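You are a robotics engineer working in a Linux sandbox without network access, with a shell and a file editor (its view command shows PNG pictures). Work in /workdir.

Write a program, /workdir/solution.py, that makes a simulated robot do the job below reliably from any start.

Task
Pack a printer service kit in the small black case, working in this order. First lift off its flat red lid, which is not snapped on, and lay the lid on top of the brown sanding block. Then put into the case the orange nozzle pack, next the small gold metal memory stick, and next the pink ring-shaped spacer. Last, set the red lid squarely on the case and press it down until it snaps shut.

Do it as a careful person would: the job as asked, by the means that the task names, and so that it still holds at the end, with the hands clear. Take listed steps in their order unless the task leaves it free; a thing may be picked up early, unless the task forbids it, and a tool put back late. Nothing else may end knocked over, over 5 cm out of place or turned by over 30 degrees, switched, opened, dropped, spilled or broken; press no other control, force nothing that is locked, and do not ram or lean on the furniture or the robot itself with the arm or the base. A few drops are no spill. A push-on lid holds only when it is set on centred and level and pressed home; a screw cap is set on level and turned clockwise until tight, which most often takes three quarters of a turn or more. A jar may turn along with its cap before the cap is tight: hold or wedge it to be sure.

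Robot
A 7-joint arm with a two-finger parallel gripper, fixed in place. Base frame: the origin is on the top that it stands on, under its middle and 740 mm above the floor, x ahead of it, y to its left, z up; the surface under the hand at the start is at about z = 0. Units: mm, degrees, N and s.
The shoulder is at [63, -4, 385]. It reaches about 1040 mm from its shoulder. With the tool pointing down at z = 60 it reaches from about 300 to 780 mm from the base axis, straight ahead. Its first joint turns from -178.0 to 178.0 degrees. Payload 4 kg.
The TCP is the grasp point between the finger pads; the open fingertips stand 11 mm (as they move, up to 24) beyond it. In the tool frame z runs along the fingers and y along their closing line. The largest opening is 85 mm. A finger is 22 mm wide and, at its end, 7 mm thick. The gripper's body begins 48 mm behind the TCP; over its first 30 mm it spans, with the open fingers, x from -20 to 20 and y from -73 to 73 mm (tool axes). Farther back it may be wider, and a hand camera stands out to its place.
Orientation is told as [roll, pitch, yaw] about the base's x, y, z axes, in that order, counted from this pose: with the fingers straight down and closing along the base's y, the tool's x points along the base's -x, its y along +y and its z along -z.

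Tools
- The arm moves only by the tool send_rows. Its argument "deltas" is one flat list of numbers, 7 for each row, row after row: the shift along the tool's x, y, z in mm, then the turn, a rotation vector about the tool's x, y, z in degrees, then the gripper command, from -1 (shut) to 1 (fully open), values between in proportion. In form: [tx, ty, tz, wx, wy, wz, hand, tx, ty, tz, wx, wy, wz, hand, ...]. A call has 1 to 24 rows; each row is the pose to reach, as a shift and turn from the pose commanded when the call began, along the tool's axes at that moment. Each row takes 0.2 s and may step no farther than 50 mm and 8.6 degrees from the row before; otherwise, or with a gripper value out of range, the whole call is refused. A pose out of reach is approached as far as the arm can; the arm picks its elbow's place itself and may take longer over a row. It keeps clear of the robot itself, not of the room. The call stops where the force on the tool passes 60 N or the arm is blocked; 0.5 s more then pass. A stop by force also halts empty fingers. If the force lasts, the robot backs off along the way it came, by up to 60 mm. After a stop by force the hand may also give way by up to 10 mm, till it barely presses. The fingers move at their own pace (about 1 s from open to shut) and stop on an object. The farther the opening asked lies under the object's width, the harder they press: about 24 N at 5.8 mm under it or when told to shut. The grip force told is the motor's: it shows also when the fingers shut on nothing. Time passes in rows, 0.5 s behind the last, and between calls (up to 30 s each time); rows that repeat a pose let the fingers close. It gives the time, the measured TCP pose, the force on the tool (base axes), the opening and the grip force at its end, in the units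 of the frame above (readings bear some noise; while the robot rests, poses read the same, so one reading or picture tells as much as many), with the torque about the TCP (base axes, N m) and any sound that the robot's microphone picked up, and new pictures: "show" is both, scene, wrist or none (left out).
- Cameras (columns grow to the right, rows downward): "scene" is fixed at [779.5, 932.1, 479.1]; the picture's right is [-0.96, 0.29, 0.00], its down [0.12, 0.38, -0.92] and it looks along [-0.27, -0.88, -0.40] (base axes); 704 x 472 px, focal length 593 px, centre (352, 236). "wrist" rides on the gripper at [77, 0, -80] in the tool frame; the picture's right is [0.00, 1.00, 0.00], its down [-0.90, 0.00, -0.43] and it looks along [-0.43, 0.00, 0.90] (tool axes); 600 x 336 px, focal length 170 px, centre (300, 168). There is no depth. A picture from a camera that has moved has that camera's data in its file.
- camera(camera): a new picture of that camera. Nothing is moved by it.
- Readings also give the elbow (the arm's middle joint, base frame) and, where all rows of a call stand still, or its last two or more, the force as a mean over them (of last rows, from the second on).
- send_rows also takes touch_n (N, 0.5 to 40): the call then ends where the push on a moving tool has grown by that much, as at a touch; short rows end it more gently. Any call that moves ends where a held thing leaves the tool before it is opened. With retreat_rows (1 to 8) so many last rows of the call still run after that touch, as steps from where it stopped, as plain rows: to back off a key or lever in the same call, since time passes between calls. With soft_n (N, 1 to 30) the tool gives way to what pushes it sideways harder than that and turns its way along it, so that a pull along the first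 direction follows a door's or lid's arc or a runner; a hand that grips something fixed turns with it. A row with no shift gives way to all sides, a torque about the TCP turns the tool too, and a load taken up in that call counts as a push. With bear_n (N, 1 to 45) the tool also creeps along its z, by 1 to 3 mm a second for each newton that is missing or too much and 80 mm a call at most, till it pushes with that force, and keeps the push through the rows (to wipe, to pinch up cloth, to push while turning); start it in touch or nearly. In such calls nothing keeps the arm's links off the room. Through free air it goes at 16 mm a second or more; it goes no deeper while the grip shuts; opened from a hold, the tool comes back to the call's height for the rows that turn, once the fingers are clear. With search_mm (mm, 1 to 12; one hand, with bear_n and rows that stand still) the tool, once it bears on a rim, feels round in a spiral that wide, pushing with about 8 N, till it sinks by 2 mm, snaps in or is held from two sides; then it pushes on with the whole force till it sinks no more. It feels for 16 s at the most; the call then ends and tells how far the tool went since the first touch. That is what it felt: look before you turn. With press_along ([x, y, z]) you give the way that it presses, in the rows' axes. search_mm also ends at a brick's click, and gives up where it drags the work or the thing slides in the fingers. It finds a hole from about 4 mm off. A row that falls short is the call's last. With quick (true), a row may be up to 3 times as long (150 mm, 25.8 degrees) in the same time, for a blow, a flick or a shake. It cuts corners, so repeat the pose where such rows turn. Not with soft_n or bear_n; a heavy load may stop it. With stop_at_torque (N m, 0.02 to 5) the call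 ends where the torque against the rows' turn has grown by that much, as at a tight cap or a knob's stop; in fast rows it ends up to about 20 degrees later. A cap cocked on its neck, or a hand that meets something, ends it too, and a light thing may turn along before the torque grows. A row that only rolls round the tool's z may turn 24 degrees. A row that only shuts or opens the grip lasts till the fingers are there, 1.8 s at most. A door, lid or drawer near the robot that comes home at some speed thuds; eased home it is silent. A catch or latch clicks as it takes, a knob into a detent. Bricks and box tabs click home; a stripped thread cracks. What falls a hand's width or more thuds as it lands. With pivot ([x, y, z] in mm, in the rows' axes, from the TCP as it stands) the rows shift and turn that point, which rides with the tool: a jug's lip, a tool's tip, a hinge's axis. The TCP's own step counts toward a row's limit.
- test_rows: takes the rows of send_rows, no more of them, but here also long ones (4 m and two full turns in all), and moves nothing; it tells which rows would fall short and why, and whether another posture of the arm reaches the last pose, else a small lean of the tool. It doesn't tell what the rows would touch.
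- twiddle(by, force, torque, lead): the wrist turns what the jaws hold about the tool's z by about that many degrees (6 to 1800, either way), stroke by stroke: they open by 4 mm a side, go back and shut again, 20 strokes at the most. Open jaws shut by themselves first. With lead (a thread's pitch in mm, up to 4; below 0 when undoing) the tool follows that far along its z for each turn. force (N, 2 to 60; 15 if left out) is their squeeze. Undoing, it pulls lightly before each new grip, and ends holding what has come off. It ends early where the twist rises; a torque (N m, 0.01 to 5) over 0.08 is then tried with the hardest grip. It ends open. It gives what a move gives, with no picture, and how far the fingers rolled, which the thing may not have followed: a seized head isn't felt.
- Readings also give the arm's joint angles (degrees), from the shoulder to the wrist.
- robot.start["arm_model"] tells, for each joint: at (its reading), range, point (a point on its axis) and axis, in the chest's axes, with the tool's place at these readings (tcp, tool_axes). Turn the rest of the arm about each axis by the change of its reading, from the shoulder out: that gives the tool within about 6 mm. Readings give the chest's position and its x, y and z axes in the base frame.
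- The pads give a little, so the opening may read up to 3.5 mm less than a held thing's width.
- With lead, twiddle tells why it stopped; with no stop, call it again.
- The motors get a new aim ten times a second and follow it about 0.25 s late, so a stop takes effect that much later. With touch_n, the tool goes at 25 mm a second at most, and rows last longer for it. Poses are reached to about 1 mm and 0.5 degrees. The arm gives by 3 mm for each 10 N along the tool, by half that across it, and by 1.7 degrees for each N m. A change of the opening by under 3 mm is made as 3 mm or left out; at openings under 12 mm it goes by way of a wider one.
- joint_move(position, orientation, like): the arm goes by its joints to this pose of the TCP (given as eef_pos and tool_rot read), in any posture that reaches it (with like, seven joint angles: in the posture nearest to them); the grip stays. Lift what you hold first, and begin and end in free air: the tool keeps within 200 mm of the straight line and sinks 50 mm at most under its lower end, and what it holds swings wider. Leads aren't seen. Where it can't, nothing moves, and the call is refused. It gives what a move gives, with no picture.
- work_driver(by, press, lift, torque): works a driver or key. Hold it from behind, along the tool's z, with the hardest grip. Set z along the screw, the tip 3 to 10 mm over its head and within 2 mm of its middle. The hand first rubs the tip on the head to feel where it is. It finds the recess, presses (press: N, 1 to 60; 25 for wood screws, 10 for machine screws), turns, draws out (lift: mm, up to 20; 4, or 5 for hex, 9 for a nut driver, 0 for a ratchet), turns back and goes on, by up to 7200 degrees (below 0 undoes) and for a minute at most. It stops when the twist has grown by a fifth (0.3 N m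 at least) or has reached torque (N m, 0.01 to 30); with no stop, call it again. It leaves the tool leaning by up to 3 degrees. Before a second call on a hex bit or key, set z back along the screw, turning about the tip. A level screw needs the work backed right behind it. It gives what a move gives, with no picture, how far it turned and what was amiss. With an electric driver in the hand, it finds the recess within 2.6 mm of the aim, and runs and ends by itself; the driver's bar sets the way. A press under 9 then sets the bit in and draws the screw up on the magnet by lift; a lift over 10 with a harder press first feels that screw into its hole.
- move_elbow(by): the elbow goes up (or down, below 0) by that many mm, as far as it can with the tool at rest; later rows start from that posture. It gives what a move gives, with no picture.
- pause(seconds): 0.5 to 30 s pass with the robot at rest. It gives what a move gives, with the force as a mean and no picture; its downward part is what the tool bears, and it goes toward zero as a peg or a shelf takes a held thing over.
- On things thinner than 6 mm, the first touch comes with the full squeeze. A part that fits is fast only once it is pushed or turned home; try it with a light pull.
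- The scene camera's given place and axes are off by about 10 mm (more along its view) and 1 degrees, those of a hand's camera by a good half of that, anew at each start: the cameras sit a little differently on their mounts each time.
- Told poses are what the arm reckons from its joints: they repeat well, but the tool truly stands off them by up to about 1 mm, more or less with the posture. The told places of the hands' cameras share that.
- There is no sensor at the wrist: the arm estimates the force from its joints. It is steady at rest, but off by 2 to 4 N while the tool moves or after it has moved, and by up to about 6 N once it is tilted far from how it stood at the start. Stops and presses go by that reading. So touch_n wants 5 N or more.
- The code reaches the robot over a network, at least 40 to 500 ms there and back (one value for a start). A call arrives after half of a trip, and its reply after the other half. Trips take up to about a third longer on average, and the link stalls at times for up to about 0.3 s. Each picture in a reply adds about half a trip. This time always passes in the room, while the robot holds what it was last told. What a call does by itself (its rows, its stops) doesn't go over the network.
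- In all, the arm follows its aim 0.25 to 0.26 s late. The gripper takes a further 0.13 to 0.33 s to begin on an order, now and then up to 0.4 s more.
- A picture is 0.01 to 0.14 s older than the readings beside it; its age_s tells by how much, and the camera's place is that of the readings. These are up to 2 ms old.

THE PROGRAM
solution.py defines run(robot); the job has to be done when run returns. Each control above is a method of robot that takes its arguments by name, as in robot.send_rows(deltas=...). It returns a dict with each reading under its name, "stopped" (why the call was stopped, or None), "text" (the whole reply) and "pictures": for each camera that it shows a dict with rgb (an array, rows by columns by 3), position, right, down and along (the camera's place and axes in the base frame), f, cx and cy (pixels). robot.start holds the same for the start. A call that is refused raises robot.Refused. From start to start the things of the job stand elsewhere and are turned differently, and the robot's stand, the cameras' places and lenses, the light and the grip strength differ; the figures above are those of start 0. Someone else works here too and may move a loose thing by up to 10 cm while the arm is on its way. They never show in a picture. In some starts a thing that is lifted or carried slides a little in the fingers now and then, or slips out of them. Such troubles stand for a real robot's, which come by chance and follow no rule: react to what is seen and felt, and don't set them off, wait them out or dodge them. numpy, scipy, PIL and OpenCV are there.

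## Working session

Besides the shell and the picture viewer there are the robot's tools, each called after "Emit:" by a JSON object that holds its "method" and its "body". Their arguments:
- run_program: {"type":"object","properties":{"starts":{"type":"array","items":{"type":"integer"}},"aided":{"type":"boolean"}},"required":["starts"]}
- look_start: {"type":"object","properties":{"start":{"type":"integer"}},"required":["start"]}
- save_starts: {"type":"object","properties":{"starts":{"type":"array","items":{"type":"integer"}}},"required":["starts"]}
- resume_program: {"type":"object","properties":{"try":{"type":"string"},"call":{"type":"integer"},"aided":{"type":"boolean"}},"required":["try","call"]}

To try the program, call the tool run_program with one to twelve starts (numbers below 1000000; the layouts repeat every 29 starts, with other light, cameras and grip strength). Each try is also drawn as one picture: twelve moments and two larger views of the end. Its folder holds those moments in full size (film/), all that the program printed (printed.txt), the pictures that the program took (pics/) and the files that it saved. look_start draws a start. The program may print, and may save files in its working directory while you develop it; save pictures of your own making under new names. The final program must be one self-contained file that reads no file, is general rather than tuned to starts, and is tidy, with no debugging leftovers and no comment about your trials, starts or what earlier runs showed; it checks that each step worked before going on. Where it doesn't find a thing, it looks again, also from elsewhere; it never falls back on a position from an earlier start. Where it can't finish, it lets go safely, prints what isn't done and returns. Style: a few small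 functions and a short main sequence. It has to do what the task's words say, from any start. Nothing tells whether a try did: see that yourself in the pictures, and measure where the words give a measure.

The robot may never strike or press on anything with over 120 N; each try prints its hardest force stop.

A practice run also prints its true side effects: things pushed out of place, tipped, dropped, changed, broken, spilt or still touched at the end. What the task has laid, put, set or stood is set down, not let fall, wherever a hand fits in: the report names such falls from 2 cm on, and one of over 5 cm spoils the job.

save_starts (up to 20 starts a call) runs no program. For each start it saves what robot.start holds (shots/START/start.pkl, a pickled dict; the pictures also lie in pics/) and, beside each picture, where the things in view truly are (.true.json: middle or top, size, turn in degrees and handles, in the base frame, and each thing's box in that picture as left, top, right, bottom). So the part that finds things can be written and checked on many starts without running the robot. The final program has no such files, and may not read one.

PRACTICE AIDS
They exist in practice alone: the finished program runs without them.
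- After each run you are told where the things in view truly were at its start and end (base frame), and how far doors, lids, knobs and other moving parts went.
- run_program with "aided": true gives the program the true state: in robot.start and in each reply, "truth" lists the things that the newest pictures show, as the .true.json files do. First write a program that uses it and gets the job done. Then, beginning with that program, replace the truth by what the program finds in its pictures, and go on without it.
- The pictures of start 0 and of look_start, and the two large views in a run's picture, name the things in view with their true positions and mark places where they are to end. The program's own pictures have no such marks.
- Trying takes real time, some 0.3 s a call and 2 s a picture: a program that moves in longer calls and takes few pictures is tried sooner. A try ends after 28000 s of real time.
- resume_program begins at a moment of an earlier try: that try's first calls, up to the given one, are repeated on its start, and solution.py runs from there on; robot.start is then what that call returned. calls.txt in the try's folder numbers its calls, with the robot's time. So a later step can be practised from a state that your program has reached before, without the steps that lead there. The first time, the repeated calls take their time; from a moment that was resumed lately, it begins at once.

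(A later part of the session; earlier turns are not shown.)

```bash
cd /workdir && cat build.sh && wc -l src/*.py && ls runs | tail -15 && cat src/a_head.py
```

```text
#!/bin/sh
cd /workdir; cat src/a_head.py src/b_see.py src/c_bench.py src/d_plan.py src/e_job.py > solution.py
[ "$1" = final ] || cat dev/debug.py >> solution.py
[ "$1" = drop ] && cat dev/inject.py >> solution.py
python3 -m py_compile solution.py && wc -l solution.py
  287 src/a_head.py
  220 src/b_see.py
  208 src/c_bench.py
  158 src/d_plan.py
  232 src/e_job.py
 1105 total
025_start2
025_start28
025_start3
025_start4
025_start8
026_start100
026_start87
026_start88
026_start90
026_start91
026_start92
026_start93
026_start95
026_start96
026_start97
"""Pack the printer service kit in the black case and snap its red lid shut.

Poses are 4x4 matrices in the base frame (mm). A thing's pose is that of its middle, with x along
its length. Things are found by their colours and measured by fitting their outlines to the edges
in the hand camera's pictures.
"""
from dataclasses import dataclass
from itertools import product

import cv2
import numpy as np
from numpy.linalg import inv, norm
from scipy.optimize import least_squares
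from scipy.spatial.transform import Rotation

# A thing can lie on those listed before it.
SIZE = {"case": (110, 60, 60), "block": (110, 62, 30), "lid": (112, 62, 12),
        "pack": (80, 40, 18), "stick": (50, 16, 6), "spacer": (22, 22, 20)}
WALL, FLOOR, RIM = 3, 4, 60     # of the case
IN_OR_ON_CASE = {"lid": [RIM], "pack": [FLOOR, RIM], "stick": [FLOOR], "spacer": [FLOOR]}
PACK_PITCH = 52                 # the fingers don't fit in beside the pack, so it goes in nose first

SHOULDER, UPPER_ARM, FOREARM, HAND = (60, 0, 385), 421, 314, 310
OPEN = 85
CLEAR = 85                      # hand and load travel above this height
TOUCH = 6                       # N

FAINT = 0.03                    # edges weaker than this are noise or shadows
SAMPLES = 60                    # points on an outline
LIKELY, SURE, CERTAIN = 0.35, 0.5, 0.75     # scores of a fit
# How far a fit may shift (mm) and turn (degrees) a thing that lies flat, lies anyhow or is held.
FLAT, FREE, HELD = np.array([(30, 30, 0, 0, 0, 30), (30, 30, 10, 10, 10, 30), (2, 2, 0.3, 0.3, 0.3, 3)])
# Where the hand searches from: swing from the bench's middle, distance from the base, roll and lean.
LOOKOUTS = [(0, 480, 0, 25), (0, 380, 0, 0), (22, 480, 70, 25), (0, 700, 0, 25), (22, 380, 45, 25),
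            (15, 640, 90, 40), (-18, 480, -70, 25), (-18, 380, -45, 25), (-15, 640, -90, 40)]
# The other ways in which a thing can stand or lean once it has been dropped, as turns from lying flat.
STANCES = {"lid": [(0, 18, 0), (0, 38, 0), (32, 0, 0), (62, 0, 0), (90, 0, 0)],
           "pack": [(90, 0, 0), (0, 90, 0), (0, 25, 0), (0, 52, 0)],
           "stick": [(90, 0, 0)], "spacer": [(90, 0, 0)]}
# Tilts from which a thing settles flat when it is let go.
SETTLING = [(0, 0, 0)] + [side * np.array(tilt) for tilt in ((45, 0, 0), (0, 25, 0), (0, 45, 0), (0, 65, 0), (0, 75, 0))
                          for side in (-1, 1)]


class Retry(Exception):
    """A step went wrong and has to be begun anew."""


class GiveUp(Exception):
    """The job can't be finished."""


# ---------------------------------------------------------------- geometry

def shift(x=0.0, y=0.0, z=0.0):
    pose = np.eye(4)
    pose[:3, 3] = x, y, z
    return pose


def turn(x=0.0, y=0.0, z=0.0):
    """The turn by a rotation vector in degrees."""
    pose = np.eye(4)
    pose[:3, :3] = cv2.Rodrigues(np.radians([x, y, z]))[0]
    return pose


def nudge(numbers):
    return shift(*numbers[:3]) @ turn(*numbers[3:])


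def apply(pose, points):
    return points @ pose[:3, :3].T + pose[:3, 3]


def wrap(angle, period=360):
    return (angle + period / 2) % period - period / 2


def bearing(vector):
    return np.degrees(np.arctan2(vector[1], vector[0]))


def rotation_vector(pose):
    return Rotation.from_matrix(pose[:3, :3]).as_rotvec(degrees=True)


def tilt_to(direction):
    """The rotation vector that tilts straight down to that direction."""
    axis = np.cross((0, 0, -1), direction)
    return axis / max(norm(axis), 1e-9) * np.degrees(np.arctan2(norm(axis), -direction[2]))


def close(a, b, distance, angle):
    return norm(a[:3, 3] - b[:3, 3]) < distance and norm(rotation_vector(inv(a) @ b)) < angle


def lowest(pose, size):
    return pose[2, 3] - np.abs(pose[2, :3]) @ size / 2


def highest(pose, size):
    return 2 * pose[2, 3] - lowest(pose, size)


def upended(pose):
    return np.abs(pose[2, :3]).argmax() != 2


def upright(name, pose):
    """The thing's pose and size with its axes renamed, so that z points up and x along the longer side."""
    up = np.abs(pose[2, :3]).argmax()
    order = [*np.delete(range(3), up), up]
    frame = pose[:, order + [3]] * (1, 1, np.sign(pose[2, up]), 1)
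    frame[:3, 1] = np.cross(frame[:3, 2], frame[:3, 0])
    return frame, np.take(SIZE[name], order)


def resting(name, pose, z):
    return shift(z=z - lowest(pose, SIZE[name])) @ pose


def box(x, y, z):
    """A box, as pose and size, from its spans along the axes."""
    spans = np.array([x, y, z], float)
    return shift(*spans.mean(1)), np.abs(spans[:, 1] - spans[:, 0])


def moved(pose, boxes, margin=0):
    return [(pose @ place, np.add(size, 2 * margin)) for place, size in boxes]


def solid(name, pose):
    """The thing as boxes; the case is its four walls."""
    if name != "case":
        return [(pose, SIZE[name])]
    x, y, z = np.array(SIZE[name]) / 2
    return moved(pose, [box((side * x, side * (x - WALL)), (-y, y), (-z, z)) for side in (-1, 1)]
                 + [box((-x, x), (side * y, side * (y - WALL)), (-z, z)) for side in (-1, 1)])


def gap(boxes, others):
    """Least room between two sets of boxes, by separating axes; negative if they overlap."""
    (a, size_a), (b, size_b) = (map(np.array, zip(*group)) for group in (boxes, others))
    axes_a, axes_b = np.broadcast_arrays(a[:, None, :3, :3].swapaxes(2, 3), b[None, :, :3, :3].swapaxes(2, 3))
    crossed = np.cross(axes_a[:, :, :, None], axes_b[:, :, None]).reshape(len(a), len(b), 9, 3)
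    axes = np.concatenate([axes_a, axes_b, crossed / np.maximum(norm(crossed, axis=3, keepdims=True), 1e-6)], 2)
    between = np.abs(np.einsum("abki,abi->abk", axes, a[:, None, :3, 3] - b[None, :, :3, 3]))
    half_a = np.einsum("abkj,aj->abk", np.abs(axes @ axes_a.swapaxes(2, 3)), size_a / 2)
    half_b = np.einsum("abkj,bj->abk", np.abs(axes @ axes_b.swapaxes(2, 3)), size_b / 2)
    return np.where(norm(axes, axis=3) > 0.5, between - half_a - half_b, -np.inf).max(2).min()


# ---------------------------------------------------------------- the arm

def pointing_down(heading=0.0, lean=0.0):
    """Tool turn with the camera on the side of heading and the fingertips leaning that way."""
    return turn(z=heading) @ turn(y=-lean) @ turn(x=180)


def fingertip(opening):
    """How far the fingertips stand beyond the TCP; they swing on 57.5 mm links."""
    return np.sqrt(57.5 ** 2 - (opening / 2 - 5.5) ** 2) - 33


def hand_boxes(opening):
    """The hand in the tool frame: two fingertips, two fingers, two knuckles, links, wrist and camera."""
    tip, half, links = fingertip(opening), opening / 2, 62 + opening / 7
    fingers = [box((-wide, wide), (side * half, side * (half + thick)), (tip - end, tip - start))
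               for wide, thick, start, end in ((11, 7, 0, 6.5), (11, 13.5, 6.5, 39), (20, 32, 39, 66))
               for side in (-1, 1)]
    return fingers + [box((-20, 20), (-links, links), (-100, -48)),
                      box((-58, 42), (-42, 42), (-300, -72)),
                      box((40, 100), (-20, 20), (-150, -68))]


def tool_at(joints):
    a, b, c, d, e, f, g = joints
    elbow = shift(*SHOULDER) @ turn(z=a) @ turn(y=b) @ turn(z=-c) @ shift(z=UPPER_ARM)
    return elbow @ turn(y=d) @ shift(z=FOREARM) @ turn(z=-e) @ turn(y=f) @ turn(z=180 - g) @ shift(z=HAND)


def posture(tool, like=np.zeros(7)):
    """The joint angles for a tool pose, with the elbow straight up and the wrist as near as may be to like."""
    wrist = apply(tool, np.array([0, 0, -HAND])) - SHOULDER
    bend = np.arccos(np.clip((wrist @ wrist - UPPER_ARM ** 2 - FOREARM ** 2) / (2 * UPPER_ARM * FOREARM), -1, 1))
    pitch = np.arccos(wrist[2] / norm(wrist)) - np.arctan2(FOREARM * np.sin(bend), UPPER_ARM + FOREARM * np.cos(bend))
    swing, pitch, bend = bearing(wrist), np.degrees(pitch), np.degrees(bend)
    rest = turn(y=-pitch - bend) @ turn(z=-swing) @ tool
    side = wrap(bearing(rest[:, 2]) + like[4], 180) - like[4]
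    rest = turn(z=-side) @ rest
    flex = np.degrees(np.arctan2(rest[0, 2], rest[2, 2]))
    return np.array([swing, pitch, 0, bend, -side, flex, wrap(180 - bearing((turn(y=-flex) @ rest)[:, 0]))])


def strain(tool):
    """How near a tool pose takes the joints to their limits; infinite if it is out of reach."""
    bend, _, flex, roll = np.abs(posture(tool)[3:])
    if not 22 < bend < 142 or flex > 110 or roll > 160:
        return np.inf
    return (max(0, 42 - bend, bend - 136) / 7 + max(0, 12 - flex) / 12
            + roll / 200 + max(0, roll - 115) / 15)


class Arm:
    """Moves to poses in the base frame and keeps the newest readings."""

    def __init__(self, robot):
        self.robot = robot
        self.asked = OPEN       # the opening last asked for
        self.load = None        # name of the held thing and its pose in the tool frame
        self.taken_at = None
        self.dropped = set()
        self.snapped = False
        self.note(robot.start)

    def note(self, reply):
        """Keep the readings; True if something stopped the tool."""
        self.opening, self.joints = reply["grip_width"], np.array(reply["joint angles"])
        self.tool = shift(*reply["eef_pos"])
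        self.tool[:3, :3] = Rotation.from_euler("xyz", reply["tool_rot"], degrees=True).as_matrix() * (-1, 1, -1)
        self.snapped |= "snap" in str(reply.get("heard"))
        if self.load and (self.opening < 3 or "left the tool" in str(reply["stopped"])):
            name, self.load = self.load[0], None
            self.dropped.add(name)
            raise Retry(f"the {name} slipped out")
        return bool(reply["stopped"])

    def move(self, goal, step=20, rows=2, **options):
        """Go in a straight line; True if something stopped the tool."""
        change = inv(self.tool) @ goal
        numbers = np.r_[change[:3, 3], rotation_vector(change)]
        rows = int(np.clip(np.ceil(max(norm(numbers[:3]) / step, norm(numbers[3:]) / 5)), rows, 24))
        deltas = [[*numbers * (k + 1) / rows, 2 * self.asked / OPEN - 1] for k in range(rows)]
        return self.note(self.robot.send_rows(deltas=np.ravel(deltas).tolist(), **options))

    def feel(self, goal):
        """Move gently; True if the tool touched something. The force reading can jump, so an early touch is tested."""
        touched = self.move(goal, step=4, touch_n=TOUCH)
        return touched and (close(self.tool, goal, 12, 10) or self.move(goal, step=4, touch_n=TOUCH))

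    def grip(self, opening):
        self.asked = min(opening, OPEN)
        self.move(self.tool)

    def headroom(self, tool):
        parts = hand_boxes(self.opening) + (solid(*self.load) if self.load else [])
        return min(lowest(*part) for part in moved(tool, parts)) - CLEAR

    def above(self, tool):
        """The pose straight over this one in which hand and load clear everything on the bench."""
        return shift(z=max(0, -self.headroom(tool))) @ tool

    def rise(self, extra=0):
        goal = shift(z=extra) @ self.above(self.tool)
        if not close(self.tool, goal, 3, 1) and self.move(goal, step=15):
            raise Retry("the hand was stopped on its way up")

    def swing(self, tool, joints, halvings=4):
        """Go by the joints, so that the elbow stays up.

        A way is halved if it is long or sags, or if it flips the wrist or swings wide with a load.
        """
        way = np.linspace(self.joints, joints, 9)
        halfway, turns = self.above(tool_at(way[4])), np.abs(joints - self.joints)
        awkward = turns[:6].max() > 60 or min(self.headroom(tool_at(j)) for j in way) < -7
        if self.load:
            inward = (((self.tool + tool) / 2 - halfway) @ self.load[1])[:2, 3]
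            awkward |= joints[5] * self.joints[5] < 0 and turns.max() > 32
            if strain(shift(*inward) @ halfway) < np.inf:
                halfway, awkward = shift(*inward) @ halfway, awkward or norm(inward) > 30
        if halvings and awkward:
            self.swing(halfway, posture(halfway, way[4]), halvings - 1)
            return self.swing(tool, joints, halvings - 1)
        angles = Rotation.from_matrix(tool[:3, :3] * (-1, 1, -1)).as_euler("xyz", degrees=True)
        try:
            stopped = self.note(self.robot.joint_move(position=tool[:3, 3].tolist(), orientation=angles.tolist(),
                                                      like=joints.tolist()))
        except self.robot.Refused:
            stopped = self.move(tool)
        if stopped:
            raise Retry("the hand was stopped on its way")

    def travel(self, goal):
        """Go over the things on the bench to the pose above goal."""
        self.rise()
        self.swing(self.above(goal), posture(self.above(goal)))
```

```bash
cd /workdir && cat src/b_see.py src/c_bench.py
```

```text
# ---------------------------------------------------------------- seeing

def rounded(size, corner, edge):
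    """Points that span a box with rounded corners and edges."""
    angles = np.radians(np.arange(7.5, 360, 15))
    ring = np.c_[np.cos(angles), np.sin(angles)]
    core = np.sign(ring) * (np.array(size[:2]) / 2 - corner)
    return np.vstack([np.c_[core + (corner - edge + edge * np.cos(a)) * ring,
                            np.full(len(ring), side * (size[2] / 2 - edge + edge * np.sin(a)))]
                      for side in (-1, 1) for a in np.radians([0, 30, 60, 90])])


def top_points(points):
    """Points spread over the top face of a shape."""
    low, high = points.min(0), points.max(0)
    return np.array([(low + high) / 2 + (high - low) * (share * np.cos(a), share * np.sin(a), 0.5)
                     for share in (0.28, 0.4) for a in np.radians(range(0, 360, 24))])


def disc(radius, x, z):
    return rounded((2 * radius, 2 * radius, 0), radius, 0) + (x, 0, z)


# Each thing as the convex parts whose outlines show, the coloured body first. Holes count twice.
PARTS = {"case": [rounded(SIZE["case"], 4, 2)],
         "block": [rounded(SIZE["block"], 4, 4)],
         "lid": [rounded(SIZE["lid"], 3.5, 3.5)],
         "pack": [rounded(SIZE["pack"], 1, 0.8)],
         "stick": [np.minimum(rounded((50, 16, 0), 8, 0) + (0, 0, 3), 13), rounded((12, 12, 0), 0.5, 0) + (19, 0, 2),
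                   disc(3.6, -17, 3), disc(3.6, -17, 3)],
         "spacer": [rounded(SIZE["spacer"], 11, 1), disc(3.2, 0, 10), disc(3.2, 0, 10)]}
TOP = {name: top_points(parts[0]) for name, parts in PARTS.items()}
STICK_ON_EDGE = [np.minimum(rounded((50, 16, 5), 8, 0.5), 13), rounded((12, 12, 4.5), 0.5, 0.5) + (19, 0, 0)]


def parts_of(name, pose):
    return STICK_ON_EDGE if name == "stick" and upended(pose) else PARTS[name]


def unscreened(eye, points, boxes):
    """Which of the points can be seen from eye past the boxes."""
    seen = np.ones(len(points), bool)
    for pose, size in boxes:
        start = apply(inv(pose), eye)
        reach = (np.outer((-0.5, 0.5), size)[:, None] - start) / (apply(inv(pose), points) - start + 1e-9)
        seen &= np.maximum(reach.min(0).max(1), 0) > np.minimum(reach.max(0).min(1), 0.98)
    return seen


def sample(image, pixels):
    grid = pixels.reshape(-1, pixels.shape[-2], 2).astype(np.float32)
    return cv2.remap(image, grid, None, cv2.INTER_LINEAR).reshape(pixels.shape[:-1] + image.shape[2:])


def edge_map(rgb):
    """Squared colour gradient with its angle doubled, so that both polarities count alike."""
    channels = cv2.GaussianBlur(rgb, (0, 0), 0.7) @ np.float32([[0.6, 0.7, -1.5], [0.6, 0, 3], [0.6, -0.7, -1.5]])
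    gradient = (cv2.Scharr(channels, -1, 1, 0) + 1j * cv2.Scharr(channels, -1, 0, 1)) / 32
    squared = (gradient ** 2).sum(2) / (cv2.GaussianBlur(rgb, (0, 0), 8).mean(2) + 40) ** 2
    return np.dstack([squared.real, squared.imag]).astype(np.float32)


def colour_masks(rgb, smooth):
    """Where each thing's colours show. They are taken relative to the table's, which undoes the colour cast."""
    log = np.log(cv2.GaussianBlur(rgb, (0, 0), 0.8) + 8)
    tint = np.array([log[..., 0] - log[..., 1], log[..., 2] - log[..., 1], log.max(2)])
    tan = smooth & (abs(tint[0] - 0.22) < 0.17) & (abs(tint[1] + 0.18) < 0.18) & (tint[2] > 4.3)
    red, blue, light = tint - np.reshape(np.median(tint[:, tan], 1) if tan.any() else (0.16, -0.16, 5.1), (3, 1, 1))
    glare = (light > 0.12) & (abs(red + 0.15) < 0.1) & (red + blue < 0.03)
    return {"lid": (red > 0.35) & (blue < 0.12) & (blue > 0.1 - 0.45 * red),
            "case": light < -1.1,
            "block": (abs(red - 0.12) < 0.08) & (abs(blue + 0.27) < 0.11) & ~smooth,
            "pack": (red > 0.15) & (blue < 0.1 - 0.6 * red) & (light > -1) | (abs(red + 0.17) < 0.1) & (blue < -0.15) | glare,
            "stick": (abs(red + 0.07) < 0.13) & (abs(red + blue + 0.17) < 0.11) & (light > -0.9) | glare,
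            "spacer": (red > 0.2) & (blue > 0.12),
            "bare": smooth & (abs(red + blue) < 0.1) & (abs(red) < 0.15) & (light > -1.3)}


class View:
    """A picture with its camera's pose; the parts that show the hand are blanked out."""

    def __init__(self, picture, mount, hand):
        axes = np.array([picture["right"], picture["down"], picture["along"]]).T
        self.camera = shift(*picture["position"]) @ turn(*Rotation.from_matrix(axes).as_rotvec(degrees=True)) @ mount
        self.f, self.centre = picture["f"], np.array([picture["cx"], picture["cy"]]) - 0.5
        rgb = picture["rgb"].astype(np.float32)
        grid = np.dstack(np.meshgrid(np.arange(0.5, rgb.shape[1], 2), np.arange(0.5, rgb.shape[0], 2)))
        far = self.camera[:3, 3] + 10 * self.rays(grid.reshape(-1, 2))
        clear = unscreened(self.camera[:3, 3], far, hand).reshape(grid.shape[:2]).astype(np.float32)
        self.clear = cv2.erode(cv2.resize(clear, rgb.shape[1::-1]), np.ones((5, 5)), borderValue=0)
        self.edges = edge_map(rgb) * self.clear[..., None]
        smooth = cv2.blur(norm(self.edges, axis=2), (5, 5)) < FAINT ** 2
        self.masks = {name: mask * self.clear for name, mask in colour_masks(rgb, smooth).items()}

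    def rays(self, pixels):
        return np.c_[pixels - self.centre, np.full(len(pixels), self.f)] @ self.camera[:3, :3].T

    def project(self, points, mount=np.eye(4)):
        local = apply(inv(self.camera @ mount), points)
        return self.centre + self.f * local[..., :2] / np.maximum(local[..., 2:], 1)

    def sees(self, points, screens):
        return (sample(self.clear, self.project(points)) > 0.9) & unscreened(self.camera[:3, 3], points, screens)

    def outline(self, parts, pose, count):
        """Points that lie on the outlines of the parts, and the outward normals there in the picture."""
        loops = [points[cv2.convexHull(self.project(apply(pose, points)).astype(np.float32), returnPoints=False)[:, 0]]
                 for points in parts]
        starts, ends = np.vstack(loops), np.vstack([np.roll(loop, -1, 0) for loop in loops])
        sides = self.project(apply(pose, ends)) - self.project(apply(pose, starts))
        lengths = norm(sides, axis=1)
        marks = (np.arange(count) + 0.5) / count * lengths.sum()
        k = np.searchsorted(lengths.cumsum(), marks)
        back = ((lengths.cumsum()[k] - marks) / lengths[k])[:, None]
        return ends[k] * (1 - back) + starts[k] * back, sides[k, ::-1] * (1, -1) / lengths[k, None]

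    def contrast(self, pixels, normals):
        """Strength of the edges that run across the normals."""
        edges, (x, y) = sample(self.edges, pixels), normals.T
        return np.sqrt(np.maximum(edges[..., 0] * (x * x - y * y) + edges[..., 1] * 2 * x * y, 0))

    def match(self, name, pose, reach, screens=()):
        """Visible outline points and normals, where along these the nearest clear edge is, and how clear."""
        points, normals = self.outline(parts_of(name, pose), pose, SAMPLES)
        pixels = self.project(apply(pose, points))
        steps = np.arange(-reach - 1, reach + 1.1, 0.5)
        profile = self.contrast(pixels + steps[:, None, None] * normals, normals)
        peaks = (profile * (profile >= np.maximum(np.roll(profile, 1, 0), np.roll(profile, -1, 0))))[2:-2]
        k, i = (peaks * np.exp(-(steps[2:-2, None] / reach) ** 2)).argmax(0), np.arange(SAMPLES)
        left, top, right = profile[k, i], profile[k + 2, i], profile[k + 4, i]
        offsets = steps[k + 2] + np.clip((right - left) / np.maximum(4 * top - 2 * left - 2 * right, 1e-6), -0.5, 0.5)
        clear = peaks[k, i] ** 2 / (peaks[k, i] ** 2 + FAINT ** 2)
        seen = self.sees(apply(pose, points), screens)
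        return points[seen], normals[seen], ((pixels * normals).sum(1) + offsets)[seen], clear[seen]

    def misfit(self, matches, pose, mount=np.eye(4)):
        points, normals, edges, clear = matches
        return clear * ((self.project(apply(pose, points), mount) * normals).sum(1) - edges)


def scan(view, name, pose, frame, span, angles):
    """The best of a grid of poses: the thing slid in the frame's xy plane and turned about its z."""
    grid = np.linspace(-span, span, 15)
    slides = np.array(list(product(grid, grid))) @ frame[:3, :2].T
    best = -np.inf, pose
    for angle in angles:
        turned = frame @ turn(z=angle) @ inv(frame) @ pose
        points, normals = view.outline(parts_of(name, pose), turned, 32)
        rim, top = (view.project(apply(turned, p) + slides[:, None]) for p in (points, TOP[name]))
        contrast = view.contrast(rim, normals)
        on_rim = contrast / (contrast + 2 * FAINT) - sample(view.masks[name], rim + 3 * normals) / 2
        on_top = sample(view.masks[name], top)
        score = (on_rim - sample(view.clear, rim) / 2).mean(1) + (on_top - sample(view.clear, top) / 2).mean(1) / 2
        if score.max() > best[0]:
            best = score.max(), shift(*slides[score.argmax()]) @ turned
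    return best[1]


@dataclass
class Fit:
    pose: np.ndarray
    score: float        # from 0 to about 1


def judge(view, name, pose, screens):
    """A good fit has edges all round its outline, and the thing's colours inside it but not outside."""
    matches = points, _, _, clear = view.match(name, pose, 1.5, screens)
    top = apply(pose, TOP[name])
    inside = sample(view.masks[name], view.project(top))[view.sees(top, screens)]
    if len(points) < SAMPLES / 4 or not len(inside):
        return Fit(pose, 0)
    support = clear / (1 + (view.misfit(matches, pose) / np.maximum(clear, 1e-6)) ** 4)
    weakest = np.convolve(np.r_[support, support], np.ones(9) / 9, "valid").min()
    rim, normals = view.outline(parts_of(name, pose)[:1], pose, SAMPLES)
    rim = view.project(apply(pose, rim))
    outside = sample(view.masks[name], rim + 3 * normals)
    colour = 1.35 * inside.mean() if name == "block" else min(1, inside.mean() / 0.4)    # its edges are faint
    if name == "stick" and upended(pose):       # any pale stripe looks like that, so it has to stand on bare table
        colour *= min(1, 1.15 * sample(view.masks["bare"], rim + 16 * normals).mean()) ** 2
    return Fit(pose, (0.7 * support.mean() + 0.3 * weakest) * min(1, 2 * len(points) / SAMPLES)
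               * colour * np.sqrt(1 - outside.mean()))


def refine(view, name, pose, frame, play, screens=()):
    """Fit the outline to the nearest edges; play is how far the pose may give, in the frame's axes."""
    def posed(numbers):
        return frame @ nudge(numbers * play) @ inv(frame) @ pose

    numbers = np.zeros(6)
    for reach in (4, 2.5, 1.5):
        matches = view.match(name, posed(numbers), reach, screens)
        numbers = least_squares(lambda x: np.r_[view.misfit(matches, posed(x)), x], numbers,
                                loss="soft_l1", f_scale=0.4, ftol=1e-3).x
    return judge(view, name, posed(numbers), screens)


def settle(view, name, pose, screens):
    """The best fit near a pose, with the thing at the same height unless it clearly lies otherwise."""
    frame = shift(*pose[:3, 3])
    pose = scan(view, name, pose, frame, 2 + SIZE[name][0] / 16, range(-8, 9, 2))
    flat = refine(view, name, pose, frame, FLAT, screens)
    if name in ("lid", "pack") and 0.2 < flat.score < CERTAIN:
        free = refine(view, name, refine(view, name, flat.pose, frame, FREE, screens).pose, frame, FREE, screens)
        if free.score > CERTAIN > flat.score + 0.1 and close(free.pose, flat.pose, 25, 60):
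            return Fit(flat.pose, free.score) if close(free.pose, flat.pose, 8, 6) else free
    return flat


def patches(view, name, z):
    """Places at that height where a patch of the thing's colours has about its size."""
    mask = cv2.morphologyEx(view.masks[name].astype(np.uint8), cv2.MORPH_CLOSE, np.ones((3, 3)))
    _, _, stats, middles = cv2.connectedComponentsWithStats(cv2.morphologyEx(mask, cv2.MORPH_OPEN, np.ones((2, 2))))
    for area, ray in zip(stats[1:, 4], view.rays(middles[1:])):
        place = view.camera[:3, 3] + ray * (z - view.camera[2, 3]) / min(ray[2], -1)
        square = view.project(place + np.array([(0, 0, 0), (1, 0, 0), (0, 1, 0)]))
        share = area / max(abs(np.linalg.det(square[1:] - square[0])), 1e-9) / np.prod(SIZE[name][:2])
        if area > 8 and 0.15 < share < 6:
            yield place


# ---------------------------------------------------------------- keeping track of the things

class Bench:
    """Looks for the things and remembers where they were last seen."""

    def __init__(self, arm):
        self.arm = arm
        self.start = arm.tool
        self.mount = np.eye(4)                  # how the hand camera stands off its told place
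        self.poses = {}
        self.tried = []                         # grips that were used before
        self.bumps = 0                          # how often the fingers have met something since the last good grip
        self.taken = set()                      # things that the hand has been at

    def look(self):
        hand = moved(self.arm.tool, hand_boxes(self.arm.opening)[:7], 1)
        self.view = View(self.arm.robot.camera(camera="wrist")["pictures"]["wrist"], self.mount, hand)

    def middle(self):
        """A place on the open part of the bench: among the known things, or else where the hand began."""
        return np.mean(list(self.poses.values()) or [self.start], 0)[:2, 3]

    def obstacles(self, *left_out):
        return [part for name, pose in self.poses.items() if name not in left_out for part in solid(name, pose)]

    def screens(self, name):
        """The boxes that may hide the thing."""
        load = self.arm.load
        if load and load[0] != name:
            return self.obstacles(name, load[0]) + moved(self.arm.tool, solid(*load), 3)
        return self.obstacles(name)

    def supports(self, name, place=None):
        """The known things that this one could lie on, at that place or anywhere."""
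        known = [other for other in list(SIZE)[:list(SIZE).index(name)] if other in self.poses]
        return [other for other in known if place is None
                or (np.abs(apply(inv(self.poses[other]), place[:3])) < np.array(SIZE[other]) / 2)[:2].all()]

    def under(self, name):
        return self.supports(name, self.poses[name][:, 3])

    def beside(self, name, pose):
        """The boxes that stand higher than the thing's underside, when it lies so."""
        return [part for part in self.obstacles(name) if highest(*part) > lowest(pose, SIZE[name]) + 3]

    def floors(self, name, place=None):
        """The heights that the thing could lie at."""
        if "case" not in self.poses and name == "lid":
            return {RIM + 1}
        supports = self.supports(name, place)
        heights = {round(highest(self.poses[other], SIZE[other])) for other in supports if other != "case"}
        if "case" in supports:
            heights |= set(IN_OR_ON_CASE.get(name, ()))
        return heights | ({0} if place is None or not supports else set())

    def sightings(self, name, near, reach):
        """Fits for the patches of the thing's colours that the newest picture shows within reach of a pose."""
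        stances = STANCES.get(name, []) if name in self.taken else []
        for z, stance in product(self.floors(name), [(0, 0, 0), *stances]):
            pose = resting(name, turn(*stance), z)
            for place in patches(self.view, name, min(highest(pose, SIZE[name]), z + 55)):
                if z in self.floors(name, place) and norm(place[:2] - near[:2, 3]) < reach:
                    found = scan(self.view, name, shift(*place[:2]) @ pose, shift(*place), 0.35 * SIZE[name][0],
                                 range(0, 360, 10))
                    yield settle(self.view, name, found, self.screens(name))

    def around(self, image, place, reach):
        """What an image that fits the newest picture shows for the visible points of the table round a place."""
        points = np.array([(place[0] + x, place[1] + y, 0) for x, y in product(np.linspace(-reach, reach, 13), repeat=2)])
        return sample(image, self.view.project(points))[self.view.sees(points, self.obstacles())]

    def openness(self, name, place):
        """1 where a thing of the job may well lie, down to 0 among the clutter that lines the bench."""
        bare = self.around(self.view.masks["bare"], place, 120)
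        return 1 if self.supports(name, place) else min(1, 2 * bare.sum() / max(len(bare), 30))

    def look_from(self, swing, reach, roll, lean):
        self.arm.travel(turn(z=bearing(self.middle()) + swing) @ shift(reach, 0, 250) @ pointing_down(roll, lean))
        self.look()

    def free_spots(self):
        """The barest places on the table, near and far, each with a cost for what lies round it."""
        self.look_from(*LOOKOUTS[0])
        areas = np.float32(cv2.connectedComponents(self.view.masks["bare"].astype(np.uint8))[1])
        counts = np.bincount(self.around(areas, self.middle(), 150).astype(int), minlength=2)
        table = np.float32(areas == 1 + counts[1:].argmax())        # the floor beyond its edge is bare too
        for reach in range(460, 701, 60):
            spots = [turn(z=bearing(self.middle()) + swing) @ shift(reach) for swing in range(-36, 37, 3)]
            costs = [sum((169 - self.around(table, spot[:, 3], size).sum()) * weight
                         for size, weight in ((50, 1), (80, 0.3), (130, 0.04))) for spot in spots]
            yield spots[np.argmin(costs)], min(costs)

    def best_fit(self, name, near):
        """The thing in the newest picture, at that pose or not far from it."""
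        fit = settle(self.view, name, near, self.screens(name))
        if fit.score > CERTAIN:
            return fit
        return max([fit, *self.sightings(name, near, 170)], key=lambda other: other.score + 0.1 * (other is fit))

    def remember(self, name, pose):
        """Note a new pose, and take along what lies on the thing."""
        if name in self.poses and name in ("case", "block"):
            pose = pose @ turn(z=0 if pose[:, 0] @ self.poses[name][:, 0] > 0 else 180)
            for other in [other for other in self.poses if name in self.under(other)]:
                self.poses[other] = pose @ inv(self.poses[name]) @ self.poses[other]
        self.poses[name] = pose

    def spot(self, name):
        """True if the newest picture shows the thing, at or near its last place."""
        fit = self.best_fit(name, self.poses[name])
        if fit.score > SURE:
            self.remember(name, fit.pose)
        return fit.score > SURE

    def viewpoint(self, place, distance, roll=0):
        """A tool pose that points at the place from the open part of the bench, and past the load."""
        tilt = turn(*tilt_to(place - (*self.middle(), 700)))
        poses = [shift(*place) @ tilt @ pointing_down(bearing(place) + roll * share, lean)
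                 @ shift(y=100 * bool(self.arm.load), z=-distance) for lean in (0, 15, -15, 30) for share in (1, 0)]
        return next((pose for pose in poses if strain(self.arm.above(pose)) < np.inf), None)

    def confirm(self, name, pose, roll):
        """Go and see from nearer and nearer whether the thing is there."""
        for distance, needed in ((230, LIKELY), (120, SURE)):
            viewpoint = self.viewpoint(pose[:3, 3], distance, roll)
            if viewpoint is None:
                return False
            self.arm.travel(viewpoint)
            self.look()
            fit = self.best_fit(name, pose)
            if fit.score < needed or fit.score * self.openness(name, fit.pose[:, 3]) < LIKELY:
                return False
            pose = fit.pose
        self.remember(name, pose)
        return True

    def find(self, name):
        """Search the bench from more and more sides, following the best leads; True if the thing was found."""
        leads, doubted = [Fit(self.poses[name], CERTAIN)] if name in self.poses else [], []
        if name in self.taken:
            leads.append(Fit(resting(name, self.poses["case"], FLOOR), SURE))

        def doubts(lead):
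            return sum(norm((place - lead.pose)[:2, 3]) < 60 for place in doubted)

        for number, lookout in enumerate([None] + LOOKOUTS):
            if lookout:
                self.look_from(*lookout)
            else:
                self.look()
            leads += [Fit(fit.pose, fit.score * self.openness(name, fit.pose[:, 3]))
                      for fit in self.sightings(name, self.view.camera, 480)]
            for _ in range(2):
                lead = max(leads, key=lambda lead: lead.score - 0.2 * doubts(lead), default=None)
                if lead and lead.score - 0.2 * doubts(lead) > (SURE if number < 4 else LIKELY):
                    if self.confirm(name, lead.pose, roll=(0, 80, -80)[doubts(lead) % 3]):
                        return True
                    doubted.append(lead.pose)
        return False

    def locate(self, name):
        """Bring the thing's pose up to date; False if it wasn't where the newest picture was expected to show it."""
        last = self.poses.get(name)
        if last is not None and self.spot(name) and norm((self.poses[name] - last)[:3, 3]) < 20:
            return True
        if not self.find(name):
            raise GiveUp(f"the {name} can't be found")
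        return last is not None and norm((self.poses[name] - last)[:3, 3]) < 20

    def check_load(self):
        """See whether the held thing has slid or turned between the fingers."""
        (name, held), tool = self.arm.load, self.arm.tool
        pads = tool @ shift(z=fingertip(self.arm.opening) - 6) @ turn(x=90)
        fit = refine(self.view, name, tool @ held, pads, HELD)
        if fit.score < CERTAIN and name in ("lid", "pack"):
            slid = refine(self.view, name, scan(self.view, name, tool @ held, pads, 10, range(-20, 21, 4)), pads, HELD)
            fit = slid if slid.score > fit.score + 0.1 else fit
        if fit.score > SURE:
            self.arm.load = name, inv(tool) @ fit.pose

    def calibrate(self):
        """Work out how the hand camera really sits, from the lid as seen from several sides."""
        self.locate("lid")
        shots = []
        for roll, lean, distance in ((0, 25, 190), (100, 0, 130), (-100, 0, 130), (0, -10, 150), (0, 0, 70)):
            place = self.poses["lid"][:3, 3]
            tool = shift(*place) @ pointing_down(bearing(place) + roll, lean) @ shift(z=-distance)
            if strain(tool) < np.inf:
                self.arm.travel(tool)
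                self.look()
                lid = self.best_fit("lid", self.poses["lid"]).pose
                lid = lid @ turn(z=0 if lid[:, 0] @ self.poses["lid"][:, 0] > 0 else 180)
                lid = refine(self.view, "lid", lid, shift(*place), FREE).pose
                shots.append((self.view, self.view.match("lid", lid, 1.5)))
        lid, play = shift(*place[:2], RIM + 7) @ turn(z=bearing(lid[:, 0])), np.r_[8, 8, 8, 1, 1, 1, FLAT]

        def misfits(numbers):
            mount, change = nudge((numbers * play)[:6]), nudge((numbers * play)[6:])
            return np.concatenate([view.misfit(matches, lid @ change, mount) for view, matches in shots] + [numbers])

        result = least_squares(misfits, np.zeros(12), loss="soft_l1", f_scale=0.4)
        if np.percentile(np.abs(result.fun), 90) > 1.5:
            raise Retry("the views of the lid don't agree")
        self.mount = self.mount @ nudge((result.x * play)[:6])
        self.poses["lid"] = lid @ nudge((result.x * play)[6:])
        self.poses["case"] = resting("case", self.poses["lid"], 0)
```

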